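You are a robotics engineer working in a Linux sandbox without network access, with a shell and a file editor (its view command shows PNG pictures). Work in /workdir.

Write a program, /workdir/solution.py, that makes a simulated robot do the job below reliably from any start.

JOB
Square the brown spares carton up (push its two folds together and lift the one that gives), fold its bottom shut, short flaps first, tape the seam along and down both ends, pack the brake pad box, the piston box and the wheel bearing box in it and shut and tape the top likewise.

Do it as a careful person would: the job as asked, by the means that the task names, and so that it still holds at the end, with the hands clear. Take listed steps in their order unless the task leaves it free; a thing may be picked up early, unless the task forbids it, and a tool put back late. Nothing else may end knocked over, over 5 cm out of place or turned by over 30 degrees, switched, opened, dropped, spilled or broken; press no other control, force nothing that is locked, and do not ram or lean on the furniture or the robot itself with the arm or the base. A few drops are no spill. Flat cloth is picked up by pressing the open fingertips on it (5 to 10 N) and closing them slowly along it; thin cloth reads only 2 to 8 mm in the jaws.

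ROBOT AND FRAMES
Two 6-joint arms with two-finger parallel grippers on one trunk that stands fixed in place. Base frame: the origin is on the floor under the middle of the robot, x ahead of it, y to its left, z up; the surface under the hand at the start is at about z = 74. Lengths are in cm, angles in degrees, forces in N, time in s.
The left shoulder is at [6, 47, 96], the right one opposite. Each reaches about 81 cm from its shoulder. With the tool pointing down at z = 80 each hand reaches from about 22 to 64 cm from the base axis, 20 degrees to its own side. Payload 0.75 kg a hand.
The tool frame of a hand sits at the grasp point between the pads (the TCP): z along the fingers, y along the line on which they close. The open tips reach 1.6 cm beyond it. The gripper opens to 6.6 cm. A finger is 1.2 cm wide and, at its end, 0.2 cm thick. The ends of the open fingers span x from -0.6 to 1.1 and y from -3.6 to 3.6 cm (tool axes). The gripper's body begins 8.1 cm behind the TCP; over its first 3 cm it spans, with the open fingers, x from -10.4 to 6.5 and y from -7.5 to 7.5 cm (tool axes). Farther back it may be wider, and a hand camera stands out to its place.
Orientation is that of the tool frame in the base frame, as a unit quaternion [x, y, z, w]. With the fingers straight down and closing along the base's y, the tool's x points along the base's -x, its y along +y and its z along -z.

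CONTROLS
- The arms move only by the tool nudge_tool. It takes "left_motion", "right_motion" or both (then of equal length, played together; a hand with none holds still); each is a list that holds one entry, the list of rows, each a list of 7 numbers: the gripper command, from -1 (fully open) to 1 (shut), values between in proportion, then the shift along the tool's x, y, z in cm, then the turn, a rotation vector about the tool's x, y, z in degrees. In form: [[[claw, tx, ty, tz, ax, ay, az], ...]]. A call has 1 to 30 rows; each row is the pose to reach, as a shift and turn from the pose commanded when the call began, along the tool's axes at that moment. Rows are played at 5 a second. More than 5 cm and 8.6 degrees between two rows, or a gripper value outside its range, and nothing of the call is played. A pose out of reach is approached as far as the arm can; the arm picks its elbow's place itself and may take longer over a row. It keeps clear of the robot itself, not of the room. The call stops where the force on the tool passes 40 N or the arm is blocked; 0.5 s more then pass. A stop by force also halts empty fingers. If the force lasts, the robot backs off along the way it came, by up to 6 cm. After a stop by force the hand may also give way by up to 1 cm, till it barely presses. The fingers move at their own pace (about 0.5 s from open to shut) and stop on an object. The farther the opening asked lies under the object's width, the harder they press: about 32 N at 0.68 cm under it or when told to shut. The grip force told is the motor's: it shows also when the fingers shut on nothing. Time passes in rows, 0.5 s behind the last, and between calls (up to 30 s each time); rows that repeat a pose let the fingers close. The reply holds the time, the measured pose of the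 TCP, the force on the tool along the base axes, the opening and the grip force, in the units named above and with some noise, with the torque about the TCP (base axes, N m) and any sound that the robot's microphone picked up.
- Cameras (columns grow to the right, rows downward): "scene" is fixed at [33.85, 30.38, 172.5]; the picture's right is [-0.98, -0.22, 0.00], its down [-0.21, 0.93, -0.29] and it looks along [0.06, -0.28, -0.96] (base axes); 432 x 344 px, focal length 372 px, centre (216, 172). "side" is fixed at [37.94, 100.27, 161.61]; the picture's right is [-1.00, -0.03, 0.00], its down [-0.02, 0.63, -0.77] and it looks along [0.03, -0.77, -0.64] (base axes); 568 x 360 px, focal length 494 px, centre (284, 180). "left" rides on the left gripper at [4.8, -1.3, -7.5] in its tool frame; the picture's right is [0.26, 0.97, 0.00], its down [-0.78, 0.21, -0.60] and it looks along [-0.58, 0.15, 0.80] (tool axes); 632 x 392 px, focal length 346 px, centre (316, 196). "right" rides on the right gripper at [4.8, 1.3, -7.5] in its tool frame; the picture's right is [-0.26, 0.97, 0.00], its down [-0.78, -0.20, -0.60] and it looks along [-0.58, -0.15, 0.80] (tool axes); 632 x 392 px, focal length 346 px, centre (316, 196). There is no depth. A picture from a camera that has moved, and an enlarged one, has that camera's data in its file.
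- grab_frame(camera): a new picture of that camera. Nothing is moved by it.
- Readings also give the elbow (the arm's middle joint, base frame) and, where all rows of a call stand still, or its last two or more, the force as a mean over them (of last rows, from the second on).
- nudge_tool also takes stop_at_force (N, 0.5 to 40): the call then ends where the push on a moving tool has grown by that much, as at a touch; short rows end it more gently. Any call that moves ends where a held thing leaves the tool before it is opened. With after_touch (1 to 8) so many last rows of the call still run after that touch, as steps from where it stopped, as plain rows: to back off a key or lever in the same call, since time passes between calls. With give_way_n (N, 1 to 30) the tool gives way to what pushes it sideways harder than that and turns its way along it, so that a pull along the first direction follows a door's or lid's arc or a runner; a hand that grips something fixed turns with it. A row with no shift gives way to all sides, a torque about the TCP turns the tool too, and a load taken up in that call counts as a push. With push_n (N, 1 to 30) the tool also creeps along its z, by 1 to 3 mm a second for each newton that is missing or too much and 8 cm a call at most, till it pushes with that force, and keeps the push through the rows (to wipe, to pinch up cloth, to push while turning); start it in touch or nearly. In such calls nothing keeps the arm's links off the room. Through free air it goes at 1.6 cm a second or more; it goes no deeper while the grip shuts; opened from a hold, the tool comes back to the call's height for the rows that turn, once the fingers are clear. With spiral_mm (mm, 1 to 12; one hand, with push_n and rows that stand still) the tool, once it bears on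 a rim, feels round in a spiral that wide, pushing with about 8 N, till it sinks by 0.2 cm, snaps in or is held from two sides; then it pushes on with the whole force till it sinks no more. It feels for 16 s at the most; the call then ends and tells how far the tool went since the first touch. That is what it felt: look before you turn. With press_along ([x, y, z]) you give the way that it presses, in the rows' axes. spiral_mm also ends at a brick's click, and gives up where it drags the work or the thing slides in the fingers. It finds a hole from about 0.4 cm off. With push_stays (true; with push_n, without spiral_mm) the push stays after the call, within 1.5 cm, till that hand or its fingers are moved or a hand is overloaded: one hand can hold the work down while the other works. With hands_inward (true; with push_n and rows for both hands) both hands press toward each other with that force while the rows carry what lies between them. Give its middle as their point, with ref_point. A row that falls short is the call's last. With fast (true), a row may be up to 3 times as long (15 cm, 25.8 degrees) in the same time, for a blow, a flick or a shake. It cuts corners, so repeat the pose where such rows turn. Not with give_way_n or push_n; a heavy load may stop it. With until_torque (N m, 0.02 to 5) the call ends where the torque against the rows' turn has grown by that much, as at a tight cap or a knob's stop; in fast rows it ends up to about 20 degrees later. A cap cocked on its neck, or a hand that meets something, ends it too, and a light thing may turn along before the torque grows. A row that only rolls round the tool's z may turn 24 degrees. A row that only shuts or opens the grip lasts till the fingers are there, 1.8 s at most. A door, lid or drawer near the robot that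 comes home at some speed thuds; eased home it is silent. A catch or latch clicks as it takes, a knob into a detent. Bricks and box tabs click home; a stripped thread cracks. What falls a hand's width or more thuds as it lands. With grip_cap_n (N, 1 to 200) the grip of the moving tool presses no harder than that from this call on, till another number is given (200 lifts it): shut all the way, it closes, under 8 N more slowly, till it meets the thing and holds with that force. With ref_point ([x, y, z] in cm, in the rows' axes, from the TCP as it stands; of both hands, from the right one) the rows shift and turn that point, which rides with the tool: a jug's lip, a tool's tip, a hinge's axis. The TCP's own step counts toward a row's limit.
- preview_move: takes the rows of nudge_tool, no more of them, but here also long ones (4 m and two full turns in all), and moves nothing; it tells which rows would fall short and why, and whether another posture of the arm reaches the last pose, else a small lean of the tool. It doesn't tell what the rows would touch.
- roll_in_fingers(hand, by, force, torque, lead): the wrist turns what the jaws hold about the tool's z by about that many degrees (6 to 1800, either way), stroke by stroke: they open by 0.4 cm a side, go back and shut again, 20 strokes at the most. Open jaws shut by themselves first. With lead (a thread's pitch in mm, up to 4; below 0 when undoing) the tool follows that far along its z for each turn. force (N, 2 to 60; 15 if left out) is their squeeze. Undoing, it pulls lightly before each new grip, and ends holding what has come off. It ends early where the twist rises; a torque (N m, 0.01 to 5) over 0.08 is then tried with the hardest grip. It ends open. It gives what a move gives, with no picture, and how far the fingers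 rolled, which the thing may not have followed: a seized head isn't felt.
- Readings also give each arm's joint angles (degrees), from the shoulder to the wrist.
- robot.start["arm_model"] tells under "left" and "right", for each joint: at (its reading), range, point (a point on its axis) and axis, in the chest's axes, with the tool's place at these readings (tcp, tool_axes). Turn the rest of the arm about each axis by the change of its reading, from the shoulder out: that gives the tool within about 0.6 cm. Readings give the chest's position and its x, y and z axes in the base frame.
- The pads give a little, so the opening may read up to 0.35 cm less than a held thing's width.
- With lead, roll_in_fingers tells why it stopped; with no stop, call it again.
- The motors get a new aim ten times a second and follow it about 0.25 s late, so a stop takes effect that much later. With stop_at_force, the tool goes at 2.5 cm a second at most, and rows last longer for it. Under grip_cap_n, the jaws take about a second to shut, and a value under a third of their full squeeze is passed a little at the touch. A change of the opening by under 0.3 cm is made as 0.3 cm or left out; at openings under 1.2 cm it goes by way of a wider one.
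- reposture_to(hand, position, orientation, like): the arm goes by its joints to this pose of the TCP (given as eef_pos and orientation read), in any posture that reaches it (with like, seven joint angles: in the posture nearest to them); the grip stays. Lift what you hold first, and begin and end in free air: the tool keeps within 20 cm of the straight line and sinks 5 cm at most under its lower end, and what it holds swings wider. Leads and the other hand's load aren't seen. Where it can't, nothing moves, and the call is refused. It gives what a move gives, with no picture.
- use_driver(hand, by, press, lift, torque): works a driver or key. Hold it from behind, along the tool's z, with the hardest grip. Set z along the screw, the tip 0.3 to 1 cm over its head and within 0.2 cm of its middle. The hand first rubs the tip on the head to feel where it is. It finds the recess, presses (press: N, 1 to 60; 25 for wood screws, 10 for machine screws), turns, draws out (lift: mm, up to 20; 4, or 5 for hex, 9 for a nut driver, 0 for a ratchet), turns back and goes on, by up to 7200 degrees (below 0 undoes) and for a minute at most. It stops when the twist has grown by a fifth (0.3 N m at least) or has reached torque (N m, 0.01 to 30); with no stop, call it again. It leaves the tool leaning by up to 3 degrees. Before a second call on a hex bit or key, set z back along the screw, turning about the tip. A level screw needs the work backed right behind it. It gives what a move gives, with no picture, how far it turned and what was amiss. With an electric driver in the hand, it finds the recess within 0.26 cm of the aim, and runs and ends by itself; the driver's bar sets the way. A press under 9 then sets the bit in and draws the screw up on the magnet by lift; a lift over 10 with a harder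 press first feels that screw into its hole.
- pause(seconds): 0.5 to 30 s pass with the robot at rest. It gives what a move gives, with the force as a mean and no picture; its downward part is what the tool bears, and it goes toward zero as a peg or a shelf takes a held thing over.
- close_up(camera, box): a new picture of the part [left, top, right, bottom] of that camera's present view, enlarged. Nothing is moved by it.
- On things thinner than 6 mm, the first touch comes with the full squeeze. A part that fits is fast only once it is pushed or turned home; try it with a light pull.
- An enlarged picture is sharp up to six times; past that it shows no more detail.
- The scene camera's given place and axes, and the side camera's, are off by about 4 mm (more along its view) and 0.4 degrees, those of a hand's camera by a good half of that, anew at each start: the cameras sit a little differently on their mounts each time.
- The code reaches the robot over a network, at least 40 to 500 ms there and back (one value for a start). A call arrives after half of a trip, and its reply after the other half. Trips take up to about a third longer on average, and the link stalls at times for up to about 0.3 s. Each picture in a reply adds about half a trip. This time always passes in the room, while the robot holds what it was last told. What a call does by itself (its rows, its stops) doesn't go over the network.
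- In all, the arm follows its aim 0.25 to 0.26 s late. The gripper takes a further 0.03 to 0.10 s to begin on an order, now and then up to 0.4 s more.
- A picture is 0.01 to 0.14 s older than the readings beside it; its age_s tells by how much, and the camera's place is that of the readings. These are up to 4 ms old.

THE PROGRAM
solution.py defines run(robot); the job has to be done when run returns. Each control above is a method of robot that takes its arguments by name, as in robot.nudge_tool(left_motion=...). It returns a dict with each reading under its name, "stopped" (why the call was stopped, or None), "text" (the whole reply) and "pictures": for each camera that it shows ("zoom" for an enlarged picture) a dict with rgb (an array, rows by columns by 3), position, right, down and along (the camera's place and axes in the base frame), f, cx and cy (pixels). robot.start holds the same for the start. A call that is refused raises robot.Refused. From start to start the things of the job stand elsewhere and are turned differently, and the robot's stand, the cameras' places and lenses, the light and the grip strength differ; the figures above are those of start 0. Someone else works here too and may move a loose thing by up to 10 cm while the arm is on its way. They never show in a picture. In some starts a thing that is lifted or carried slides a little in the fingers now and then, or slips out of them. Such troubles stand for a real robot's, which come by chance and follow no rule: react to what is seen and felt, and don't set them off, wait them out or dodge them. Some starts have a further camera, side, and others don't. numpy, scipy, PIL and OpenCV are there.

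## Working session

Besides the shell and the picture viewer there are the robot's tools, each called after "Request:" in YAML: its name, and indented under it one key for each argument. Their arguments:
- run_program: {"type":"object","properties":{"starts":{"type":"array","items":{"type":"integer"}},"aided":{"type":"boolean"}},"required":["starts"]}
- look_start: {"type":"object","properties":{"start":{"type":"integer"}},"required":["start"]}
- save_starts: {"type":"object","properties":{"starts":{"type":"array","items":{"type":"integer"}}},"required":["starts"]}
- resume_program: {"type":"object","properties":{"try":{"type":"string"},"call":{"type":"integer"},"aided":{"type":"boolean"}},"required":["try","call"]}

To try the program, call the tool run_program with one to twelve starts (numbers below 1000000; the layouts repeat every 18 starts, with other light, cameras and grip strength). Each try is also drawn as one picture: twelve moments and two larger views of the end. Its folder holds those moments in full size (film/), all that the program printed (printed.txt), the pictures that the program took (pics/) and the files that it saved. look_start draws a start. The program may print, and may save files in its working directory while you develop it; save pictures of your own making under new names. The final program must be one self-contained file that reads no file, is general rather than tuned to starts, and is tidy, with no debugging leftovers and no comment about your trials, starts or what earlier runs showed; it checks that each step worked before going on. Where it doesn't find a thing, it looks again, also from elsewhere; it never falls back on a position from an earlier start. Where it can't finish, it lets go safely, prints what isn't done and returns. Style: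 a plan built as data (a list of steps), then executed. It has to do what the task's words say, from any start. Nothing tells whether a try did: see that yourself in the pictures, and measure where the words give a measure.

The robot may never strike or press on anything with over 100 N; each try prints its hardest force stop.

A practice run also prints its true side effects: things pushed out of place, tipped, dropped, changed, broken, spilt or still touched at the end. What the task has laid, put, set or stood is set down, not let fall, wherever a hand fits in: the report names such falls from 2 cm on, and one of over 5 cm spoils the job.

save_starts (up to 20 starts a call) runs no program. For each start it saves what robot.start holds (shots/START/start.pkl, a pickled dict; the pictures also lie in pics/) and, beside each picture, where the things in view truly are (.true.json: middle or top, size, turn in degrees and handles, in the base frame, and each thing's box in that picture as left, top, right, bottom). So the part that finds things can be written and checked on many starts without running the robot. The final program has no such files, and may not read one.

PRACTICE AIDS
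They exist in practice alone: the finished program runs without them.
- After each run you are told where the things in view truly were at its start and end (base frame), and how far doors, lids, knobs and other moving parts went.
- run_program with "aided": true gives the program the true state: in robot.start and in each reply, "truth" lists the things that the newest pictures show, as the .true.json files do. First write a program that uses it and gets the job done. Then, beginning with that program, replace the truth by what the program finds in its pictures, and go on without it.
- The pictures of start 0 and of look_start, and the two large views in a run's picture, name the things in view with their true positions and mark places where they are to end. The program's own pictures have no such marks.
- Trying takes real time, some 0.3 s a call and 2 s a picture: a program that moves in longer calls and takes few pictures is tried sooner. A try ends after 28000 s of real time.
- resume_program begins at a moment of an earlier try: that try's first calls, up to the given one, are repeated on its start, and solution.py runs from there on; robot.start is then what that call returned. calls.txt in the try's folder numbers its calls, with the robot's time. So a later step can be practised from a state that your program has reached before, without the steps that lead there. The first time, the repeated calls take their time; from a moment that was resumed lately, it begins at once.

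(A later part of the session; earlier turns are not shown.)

View /workdir/tmp/a.png

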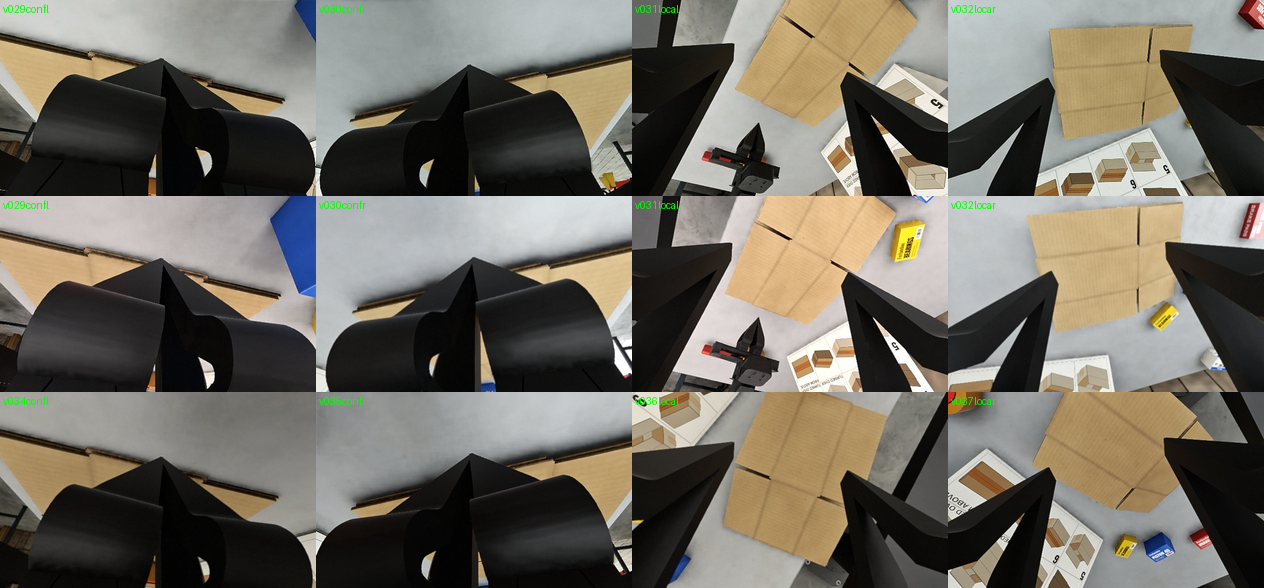

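```bash
cd /workdir; wc -l src/*.py; cat src/j_job.py
```

```text
  123 src/a_geom.py
  251 src/b_arm.py
  142 src/c_room.py
  120 src/d_cal.py
   75 src/e_fit.py
   99 src/f_look.py
   98 src/g_things.py
  162 src/h_find.py
   83 src/i_poses.py
  454 src/j_job.py
   28 src/y_plan.py
   11 src/z_run.py
 1646 total

# --------------------------------------------------------------------------- the job
FLAT_PLACE, TAPE_PLACE, PACK_PLACE = (spot_at(x, y, direction, LEVEL) for x, y, direction in
                                      ((41, -10, -90), (41, -16, -99), (40.5, 0.5, -90)))
WORK_PLACE = [Block(vec(41, -12, LEVEL), np.eye(3), vec(14, 23.5, 9)), Block(vec(41, 19, LEVEL), np.eye(3), vec(5.5, 8, 9))]
# Where the hand goes in the carton with each box: its place, direction and lean, and how it takes the box.
Slot = namedtuple('Slot', 'along across direction lean first_lean ahead depth on')
SLOTS = {BRAKE: Slot(-5, 3.1, 126, 32, 26, 2.2, -0.15, None), PISTON: Slot(5.5, 2.7, 47, 27, 27, 0.8, 0, None),
         BEARING: Slot(-5, 3.1, 126, 32, 32, 1.7, 0.3, BRAKE)}
FLOOR, LOWEST = 0.75, 5.4                   # heights of the carton's inner floor, and of the TCP as deep as the hand fits in


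def gap_between(points, blocks):
    """The least level distance of the points from the blocks."""
    return min((np.linalg.norm(np.maximum(np.abs((points - middle) @ axes) - half, 0), axis=1).min()
                for middle, axes, half in blocks), default=np.inf)


def footprint(spot, size):
    return spot.holds([np.mgrid[-0.5:0.5:5j, -0.5:0.5:3j, 0:1:2j].reshape(3, -1).T * size])[0]


class Job(Watcher):
    """The steps of the job. Each looks first, does what is still to do, and checks the result."""

    def __init__(self, robot):
        super().__init__(robot)
        self.packed = []

    def both(self, stages, **options):
        self.move({hand: [stage[hand] for stage in stages] for hand in HANDS}, **options)

    def ready_both(self, stages):
        self.get_ready({hand: [stage[hand] for stage in stages] for hand in HANDS}, CARTON)
        self.confirm(self.carton, *HANDS)

    @property
    def body(self):
        """The middle of the standing carton's walls."""
        return self.carton.spot.raised(MIDDLES[self.carton.form.stance])

    # ------------------------------------------------------------------ moving the carton
    def bring(self, goal):
        for _ in range(4):
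            self.see(self.carton)
            if self.carton.spot.near(goal, 2.5, 6):
                return
            if self.carton.form.stance == LYING:
                self.drag(goal)
            elif self.carton.form.stance == BOTTOM_UP:
                self.carry(goal, self.carton.form, (MIDDLES[BOTTOM_UP],) * 2, lift=1.5)
            else:
                self.carry(goal, self.carton.form, (6.5, 6.5), lean=65)
        raise Trouble('the carton could not be brought to its place')

    def drag(self, goal):
        """Slides the flat carton over the table under the right fingertips."""
        start = self.carton.spot
        come = [on_flat(start, 13), on_flat(start, 1), on_flat(start), on_flat(start, push=8)]
        slide = [on_flat(start.toward(goal, share), push=8) for share in (0.25, 0.5, 0.75, 1)]
        leave = [on_flat(goal), on_flat(goal, 5)]
        self.get_ready({'right': come + slide + leave}, CARTON)
        self.confirm(self.carton, 'right')
        self.move({'right': come[1:]}, speed=1.2, hold=2)
        self.move({'right': slide}, speed=1, spin=3, hold=2)
        self.move({'right': leave}, speed=1.2)
        self.put(self.carton, goal)

    def carry(self, goal, form, heights, rolls=(0, 0), lift=0, lean=86):
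        """Takes the carton between both hands to the goal, rolling it about its length on the way."""
        start = self.carton.spot

        def at(share, up, gap=0, push=6):
            height, roll = (a + share * (b - a) for a, b in (heights, rolls))
            return between_hands(start.toward(goal, share), height + up, roll, gap, push, lean)

        take = [at(0, 0, 3.5, 0), at(0, 0, 1, 0), at(0, 0, 0, 0), at(0, 0)]
        bring = [at(share, lift) for share in np.linspace(0, 1, 7)]
        leave = [at(1, 0.1), at(1, 0.1, 0, 0), at(1, 0.1, 3.5, 0)]
        self.ready_both(take + bring + leave)
        self.both(take[1:], speed=0.7, hold=3)
        self.both(bring, speed=1.5, spin=5)
        self.put(self.carton, goal, form)
        self.both(leave[:1], speed=0.8, hold=1)
        self.both(leave[1:], speed=0.8)

    def square(self):
        """Opens the flat carton by its two folds, and creases it past square so that it stays open."""
        self.see(self.carton)
        if self.carton.form.state >= 68:
            return
        if self.carton.form.state == FLAT:
            self.clear_work_place()
            self.bring(FLAT_PLACE)
        spot, wall = self.carton.spot, self.carton.form.state
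        front = Spot(spot.at(-7.5 * cos(wall)), spot.along)
        wall = 0 if wall == FLAT else wall

        def pushing(angle):
            return at_folds(front, angle, np.interp(angle, [16, 30, 40, 88], [10, 8, 6, 1]))

        come = [at_folds(front, wall, 0, 3, 3), at_folds(front, wall, 0, 1.5, 0.2), at_folds(front, wall)]
        rise = [pushing(angle) for angle in (12, 16, 22, 30, 40, 50, 60, 70, 80, 88) if angle > wall]
        self.ready_both(come + rise)
        self.both(come[1:2], speed=1.2)
        self.both(come[2:], speed=0.4)
        for share in (1 / 3, 2 / 3, 1):
            self.both([at_folds(front, wall, share * pushing(wall)['left'].force @ front.along)], hold=1)
        self.both([pushing(angle) for angle in (wall, wall + 3.5, wall + 7.5)], speed=0.22)
        for stage in (rise[:-5], rise[-5:]):
            self.both(stage or rise[:1], speed=0.8)
            left, right = (self.arms[hand].point(LEAD) for hand in HANDS)
            if abs(np.linalg.norm(right - left) - np.linalg.norm(np.subtract(*[way.p for way in (stage or rise[:1])[-1].values()]))) > 1.3:
                raise Trouble('the fingertips have left the folds')
        hinge = Spot(vec(*left[:2], LEVEL) + 21.3 * front.along, front.along)
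        self.both([past_square(hinge, 0)], spin=3)
        self.both([past_square(hinge, angle) for angle in (5, 10, 20, 30, 37, 43)], speed=1, hold=3)
        self.both([past_square(hinge, angle, 1) for angle in (35, 25, 15, 5, 0)], speed=1.5)
        self.move({'left': [Way(hinge.at(-25.3, 0, 1.5), at=LEAD)]}, speed=1.5)
        self.move({'right': [Way(hinge.at(up=18), at=LEAD)]}, speed=1)
        self.put(self.carton, Spot(hinge.at(-9.2), hinge.along), Form(LYING, 80))
        self.locate(self.carton)
        if self.carton.form.state < 68:
            raise Trouble('the carton has not stayed square')

    def stand_up(self):
        self.see(self.carton)
        if self.carton.form.stance == LYING:
            self.carry(PACK_PLACE, Form(BOTTOM_UP, 'open'), (7.7, MIDDLES[BOTTOM_UP]), (0, 90), lift=5.5)
            self.locate(self.carton)

    def turn_over(self):
        self.see(self.carton)
        if self.carton.form.stance == BOTTOM_UP:
            self.carry(PACK_PLACE, Form(UPRIGHT, 'open'), (8.9, 8.9), (-90, 90), lift=4.5)
            self.locate(self.carton)

    # ------------------------------------------------------------------ folding
    def fold(self):
        """Folds the short flaps in, and the long ones over them."""
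        self.see(self.carton)
        if self.carton.form.state in ('folded', 'pressed'):
            return
        self.bring(PACK_PLACE)
        for flap, state in ((-1, 'front in'), (1, 'folded')):
            self.crease(flap, self.carton.form.state == 'front in')
            self.put(self.carton, self.carton.spot, self.carton.form._replace(state=state))
            self.locate(self.carton)
            if self.carton.form.state not in (state, 'folded', 'pressed'):
                raise Trouble('the flaps have not stayed folded')

    def crease(self, flap, shorts_down):
        """Folds the short flaps in and, holding them there, creases one long flap down over them."""
        at = partial(astride, self.body, flap)
        if shorts_down:
            come = [at(90, -4, 3.5), at(90, 2.5, 1.5)]
        else:
            come = [at(0, 5.5, 4), at(0, 5.5, 1), at(0, 5.5)]
            come += [at(angle, reach, 0, 15 / reach) for angle, reach in
                     ((8, 5.5), (20, 5.5), (35, 5.5), (50, 5.2), (65, 4.5), (80, 3.7), (92, 3))]
        down = partial(at, 100, 2.5, 0, 6)
        crease = [down(roll) for roll in range(0, 81, 10)] + [down(80, gap) for gap in (6.2, 5.7, 5.2, 4.8, 4.4)]
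        leave = [down(80, 5.5), down(80), down(40), down(), at(90, 2.5, 1.5), at(90, -4, 3.5)]
        self.ready_both(come + crease + leave)
        self.both(come[1:], speed=0.8)
        self.both(crease, speed=0.8, spin=5, hold=3)
        self.both(leave, speed=1.2)

    def shut_flaps(self):
        """Presses both long flaps flat; the left hand stays to hold them."""
        body = self.body

        def back(angle, lift=0, push=0):
            p, force = on_long_flap(body, 1, 5.5, 5, angle, lift, push)
            return Way(p, leaning(-body.along, 45), SHUT, force, PAD)

        def front(angle, lift=0, push=0):
            p, force = on_long_flap(body, -1, 0.3, 6, angle, lift, push)
            return holding(body)._replace(p=p, force=force)

        come = [{'left': front(25, 4), 'right': back(25, 4)}, {'left': front(30, 0.5), 'right': back(28, 1)}]
        first = [back(angle, 0, push) for angle, push in ((30, 0.5), (40, 1.5), (52, 2.5), (65, 3.5), (78, 4), (90, 6))]
        second = [front(angle, 0, push) for angle, push in ((38, 1), (50, 2), (63, 3), (75, 3.5), (85, 3.5))]
        second += [holding(body, lift=0.5, push=3), holding(body, push=8), holding(body)]
        leave = [back(90), back(90, 3), back(90, 8)]
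        self.ready_both(come + [{'left': second[0], 'right': way} for way in first + leave]
                        + [{'left': way, 'right': leave[-1]} for way in second])
        self.both(come[1:], speed=1.2)
        self.move({'right': first}, speed=0.8)
        self.move({'left': second}, speed=0.7, hold=1)
        self.move({'right': leave}, speed=1.5)
        self.put(self.carton, self.carton.spot, self.carton.form._replace(state='shut'))

    # ------------------------------------------------------------------ taping
    def tape(self):
        """Lays one strip up one end, along the seam and down the other end."""
        if self.carton.form.state == 'shut' and self.tape_shows():
            return
        self.see(self.gun)
        self.bring(TAPE_PLACE)
        self.shut_flaps()
        self.locate(self.carton)
        self.take_gun()
        self.start_strip()
        self.end_strip()
        self.return_gun()
        self.move({'left': [holding(self.body, -2, 0.5, 0, 0), holding(self.body, -2, 0, 9, 0)]}, speed=1.5)
        if not self.tape_shows():
            raise Trouble('the tape does not hold the seam and both ends')

    def roller(self, *place, **options):
        return with_roller(self.arms['right'].hold, self.body, *place, **options)

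    def take_gun(self):
        """Lifts the gun by its handle, so that it swings down in the fingers and hangs from them."""
        arm, at = self.arms['right'], partial(on_gun, self.gun.spot, GRIP)
        come = [at(0, 4, 7)._replace(claw=OPEN), at(0, 4, 0.2)]
        rise = [at(tilt, 4 + tilt / 2, 0.2) for tilt in (10, 20, 30, 40, 50, 58)] + [at(58, 34, 6)]
        self.get_ready({'right': come + rise}, GUN)
        self.confirm(self.gun, 'right')
        self.grasp('right', self.gun, self.gun.spot, come[1], 2.1, 200)
        arm.load = GUN_MASS / 2, np.zeros(3)
        self.move({'right': rise}, speed=1.8)
        arm.hold = arm.hold.moved(0, 0, 95 - arm.hold.pivot).moved(-0.2, 1, 0)
        self.see_gun()
        if arm.hold.pivot < PIVOT - 3:
            self.move({'right': [at(58, 34 + PIVOT - arm.hold.pivot, 6)]}, spin=2, hold=2)
            arm.hold = arm.hold.moved(0, 0, PIVOT - arm.hold.pivot)
            self.see_gun()

    def see_gun(self):
        arm = self.arms['right']
        self.see_hold('right')
        arm.load = GUN_MASS, arm.hold.points(GUN_MIDDLE)

    def return_gun(self):
        """Stands the gun on its nose and lays it down; it creeps back as it sinks, to where it lay."""
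        arm = self.arms['right']
        at = partial(on_gun, self.gun.spot._replace(middle=self.gun.spot.at(1.5)), -arm.hold.origin @ arm.hold.axes)
        lean = arm.hold.pivot - 64
        self.move({'right': [at(64, lean, 7), at(64, lean, 1)]}, speed=2, spin=4)
        arm.load = GUN_MASS / 2, np.zeros(3)
        self.move({'right': [at(tilt, 4 + (lean - 4) * tilt / 64, 0.2) for tilt in (55, 45, 35, 25, 15, 6, 0)]}, speed=1.5)
        self.release('right', self.gun.spot, at(0, 4, 8))

    def start_strip(self):
        """Sticks the tape to the left end and rolls it up and along the seam."""
        roller, hold = self.roller, partial(holding, self.body)
        self.move({'right': [roller(26, 0, 20, across=7), roller(15, 3, 35, across=9), roller(0, 3, 45, across=11),
                             roller(-14, 3, 45, across=9), roller(-15.5, 2, 38)]})
        self.see_gun()
        self.move({'right': [roller(-14.2, -1, 28), roller(-13.2, -5.2, 15)]}, speed=1.5)
        self.settle('right')
        self.mark('wall')
        self.move({'right': [roller(-11.85, -5.2, 15, (push, 0)) for push in (0, 4, 7.5)]}, speed=0.4, hold=4)
        self.mark('stick')
        self.move({'right': [roller(-11.85, -4, 17, (6.5, 1.5)), roller(-11.85, -1.6, 22, (5.5, 1.5))]}, speed=0.4)
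        self.mark('up')
        self.move({'right': [roller(-11.85, -0.3, 24, (3.5, 1.5)), roller(-11.6, 0.8, 24, (2.5, 0.5)), roller(-10.6, 1, 24, (2, -1)),
                             roller(-9, 1, 24, (1.5, -2.5))]}, speed=0.3)
        self.mark('edge')
        self.move({'left': [Way(None), hold(0, 0.5, 0.8, 0), hold(0, -6.2, 0.8, 0), hold(0, -6.2, 0, 11)]}, speed=1)
        self.move({'right': [roller(along, 1, slant, (3.5, -7)) for along, slant in ((-8, 24), (0, 27), (8, 34))]}, speed=0.6)
        self.mark('top')

    def end_strip(self):
        """Rolls the tape over the right edge and down that end, and cuts it there."""
        roller, hold = self.roller, partial(holding, self.body)
        self.move({'left': [hold(0, -6.2, 0, 0), hold(0, -6.2, 1, 0), hold(-2, 0.5, 1, 0), hold(-2, 0.5)]}, speed=1)
        self.move({'right': [roller(9.5, 1, 40, (3.5, -7)), roller(11, 1, 44, (2.5, -3)), roller(13.2, 1, 48, (1, 0)),
                             roller(13.2, -0.8, 54)]}, speed=0.4, spin=2)
        self.mark('off')
        self.settle('right')
        self.move({'right': [roller(11.85, -1.3, 54), roller(11.85, -1.3, 54, (-5, -1))]}, speed=0.4, hold=2)
        self.mark('over')
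        self.heard, depth, arm = '', 4, self.arms['right']
        for slant in (54, 50, 44, 38, 30):
            self.move({'right': [roller(11.85, -depth, slant, (-5, -1.5))]}, speed=0.4, spin=2)
            self.mark(f'down{slant}')
            if 'snap' in self.heard:
                break
            depth += np.clip(arm.point(arm.at)[2] - self.body.at(up=5.25 - 5.5)[2], 0, 1.5)
        self.move({'right': [roller(11.85, -depth, slant), roller(14.5, -depth + 0.5, slant), roller(19, 1, 25)]}, speed=1)

    def tape_shows(self):
        """Looks at both ends of the carton. Tells whether its flaps are shut under a strip that runs down each end."""
        body, views = self.body, []
        for hand, side in SIDES.items():
            views += self.views_from(hand, (self.viewpoint(hand, body.at(-side * far, -aside, up), body.at(-side * 7, 0, 4), spin)
                                            for far, aside, up in ((32, 6, 22), (28, 8, 26), (24, 8, 28)) for spin in (0, 40, -40)))
        forms = [self.carton.form._replace(state=state) for state in ('shut', 'pressed', 'folded')]
        if len(views) < 2 or not self.match(self.carton, views, forms):
            raise Trouble('the carton could not be made out from its ends')
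        body, contrasts = self.body, []
        for view, side in zip(views, SIDES.values()):
            points = vec(*[[body.at(-side * along, across, up) for across in (-1.7, -0.9, 0.9, 1.7, -3.4, 3.4)]
                           for along, up in [*np.linspace((0, 5.3), (10, 5.3), 11), *np.linspace((10.9, 4.3), (10.9, 0.6), 5)]])
            strength = cv2.remap(cv2.blur(view.tints[1], (3, 3)), np.float32(view.pixels(points)), None, cv2.INTER_LINEAR)
            contrasts += list(strength[:, :4].max(1) / (strength[:, 4:].mean(1) + 0.01))
        self.last_shares = contrasts
        return self.carton.form.state == 'shut' and min(contrasts) > 1.25

    # ------------------------------------------------------------------ boxes
    def grasp(self, hand, thing, spot, way, width, squeeze):
        arm = self.arms[hand]
        self.move({hand: [way]}, speed=1.5)
        self.move({hand: [Way(None, claw=SHUT)]}, hold=5, grip_cap_n=squeeze)
        if abs(self.width(hand) - width) > 0.6:
            raise Trouble(f'the fingers have not closed on the {thing.name}')
        p, R = arm.pose
        middle = R.T @ (spot.middle - p)
        arm.hold = Hold(thing, middle * (1, 0, 1), leaning(X, math.degrees(math.acos(-R[2, 2]))).T)
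        del self.blocks[thing.name]

    def release(self, hand, spot, away, claw=OPEN):
        arm = self.arms[hand]
        thing, arm.hold, arm.load = arm.hold.thing, None, None
        self.move({hand: [Way(None, claw=claw)]}, hold=4)
        self.put(thing, spot)
        self.move({hand: [away._replace(claw=claw)]}, speed=1.5)

    def pick(self, hand, box, spot, ways):
        self.get_ready({hand: ways}, box.name)
        self.confirm(box, hand)
        self.grasp(hand, box, spot, ways[1], box.form[1], 15)
        self.move({hand: ways[2:]}, speed=1.5)

    def set_down(self, hand, spot):
        """Sets the held box on the table, level."""
        arm = self.arms[hand]

        def at(lift):
            R = spot.axes @ arm.hold.axes.T
            return Way(spot.at(up=lift) - R @ arm.hold.origin, R)

        self.get_ready({hand: [at(5), at(0)]}, 'table')
        with suppress(Trouble):
            self.see_hold(hand)
        down = at(-0.05)
        self.move({hand: [at(1.5), down]}, speed=1, hold=1)
        self.release(hand, spot, Way(down.p - 6 * down.R[:, 2] + Z))

    def can(self, hand, ways, *skip):
        with suppress(NoRoom):
            return self.posture_for(hand, ways, skip, 8) is not None
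        return False

    def into_carton(self, box, spot, height=LOWEST):
        slot = SLOTS[box.name]
        R = leaning(about_z(slot.direction) @ spot.along, slot.lean)
        return [Way(spot.at(slot.along, slot.across, up), R) for up in (19 + box.form[2], height)]

    def packing_grasps(self, box, spot, carton):
        """Hands and ways that take a box standing at the spot as its place in the carton needs."""
        slot = SLOTS[box.name]
        for hand in HANDS:
            for way in (1, -1):
                end = Spot(spot.middle, way * spot.along)
                ways = on_box(end, slot.first_lean, min(slot.ahead, box.form[0] / 4), box.form[2] - slot.depth)
                if self.can(hand, ways, box.name) and self.can(hand, self.into_carton(box, carton), CARTON, box.name):
                    yield hand, end, ways

    def in_the_way(self, spot, size, more=0):
        track = [block for share in (0, 0.33, 0.67, 1)
                 for block in blocks_round(self.carton.spot.toward(FLAT_PLACE, share), [np.vstack(self.carton.shape)])]
        return gap_between(footprint(spot, size), WORK_PLACE + track) < 0.5 + more

    def clear_work_place(self):
        """Sets aside the boxes that stand where the carton and the hands have to go."""
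        boxes = sorted((self.things[name] for name in BOXES), key=lambda box: -box.spot.middle[1])
        for box in boxes:
            if self.in_the_way(box.spot, box.form):
                self.set_aside(box, lambda spot: not self.in_the_way(spot, box.form, 1))

    def set_aside(self, box, suits):
        """Moves a box to the nearest free and suitable spot of the table from which it can be packed."""
        self.see(box)
        height = max(2.3, box.form[2] - 1.2)
        ends = [Spot(box.spot.middle, way * box.spot.along) for way in (1, -1)]
        grasps = [(hand, end, lean) for lean in (20, 35, 5, 50) for hand in HANDS for end in ends
                  if self.can(hand, on_box(end, lean, 0, height), box.name)]
        others = [block for name, blocks in self.blocks.items() if name not in ('table', 'platform', box.name) for block in blocks]
        places = sorted(((x, y) for x in range(24, 65, 2) for y in range(-40, 60, 2)),
                        key=lambda place: np.linalg.norm(place - box.spot.middle[:2]))
        for x, y in places:
            for direction in (0, -30, 30, -60, 60, -90):
                spot = spot_at(x, y, direction, LEVEL)
                points = footprint(spot, box.form)
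                if not suits(spot) or gap_between(points, others) < 3 or self.table_round(points) < 3:
                    continue
                if next(self.packing_grasps(box, spot, PACK_PLACE), None):
                    for hand, end, lean in grasps:
                        if self.can(hand, on_box(spot, lean, 0, height), box.name):
                            self.pick(hand, box, end, on_box(end, lean, 0, height))
                            self.set_down(hand, spot)
                            self.locate(box)
                            return
        raise Trouble(f'there is no place to set the {box.name} aside')

    def pack(self, name):
        box, slot = self.things[name], SLOTS[name]
        self.bring(PACK_PLACE)
        if not box.fresh and self.lies_in_carton(box):
            return
        self.see(box)
        if not next(self.packing_grasps(box, box.spot, self.carton.spot), None):
            self.set_aside(box, lambda spot: True)
        grasp = next(self.packing_grasps(box, box.spot, self.carton.spot), None)
        if grasp is None:
            raise Trouble(f'the {name} cannot be taken as the carton needs')
        hand, end, ways = grasp
        arm = self.arms[hand]
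        self.pick(hand, box, end, ways)
        self.get_ready({hand: self.into_carton(box, self.carton.spot)}, CARTON, 'table')
        slide, _, swing = self.see_hold(hand)
        if abs(slide) > 1 or abs(swing) > 12:
            raise Trouble(f'the {name} has slid in the fingers')
        below = -(arm.hold.points(box.shape[0]) @ arm.pose_of(arm.aim)[1].T)[:, 2].min()
        floor = FLOOR + (self.things[slot.on].form[2] if slot.on else 0)
        above, down = self.into_carton(box, self.carton.spot, max(LOWEST, floor + below))
        self.move({hand: [down]}, speed=1.2, hold=2)
        self.release(hand, self.carton.spot, above, max(OPEN, claw_for(self.width(hand) + 1)))
        del self.blocks[name]
        if not self.lies_in_carton(box):
            raise Trouble(f'the {name} does not show in the carton')

    def lies_in_carton(self, box):
        views = self.locate(self.carton)
        inside = self.carton.spot.holds([CORNERS * (10, 7, 4) + 5 * Z])
        return max((likeness(view, box.colours)[cover(view, inside) > 0] > 0.5).sum() for view in views) > 400

    # ------------------------------------------------------------------ ending
    def withdraw(self):
        for hand in HANDS:
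            self.stand_back(hand)

    def recover(self):
        """Puts down what the hands hold, and takes them away from the work."""
        for thing in self.things.values():
            thing.fresh = False
        for hand in reversed(HANDS):
            arm = self.arms[hand]
            if arm.hold and self.width(hand) < 1:
                self.put(arm.hold.thing, arm.hold.thing.spot)
                arm.hold = arm.load = None
            if arm.hold:
                self.move({hand: [Way(arm.pose_of(arm.aim)[0] + 5 * Z)]}, speed=1)
                self.return_gun() if arm.hold.thing is self.gun else self.set_down(hand, arm.hold.thing.spot)
        self.move({hand: [Way(None)] for hand in HANDS}, hold=1)
        for hand, arm in self.arms.items():
            p, R = arm.pose_of(arm.aim)
            if self.gauge(hand)(arm.aim) < 2:
                with suppress(NoRoom):
                    self.move({hand: [Way(p - 4 * R[:, 2] + Z)]}, speed=1)
```

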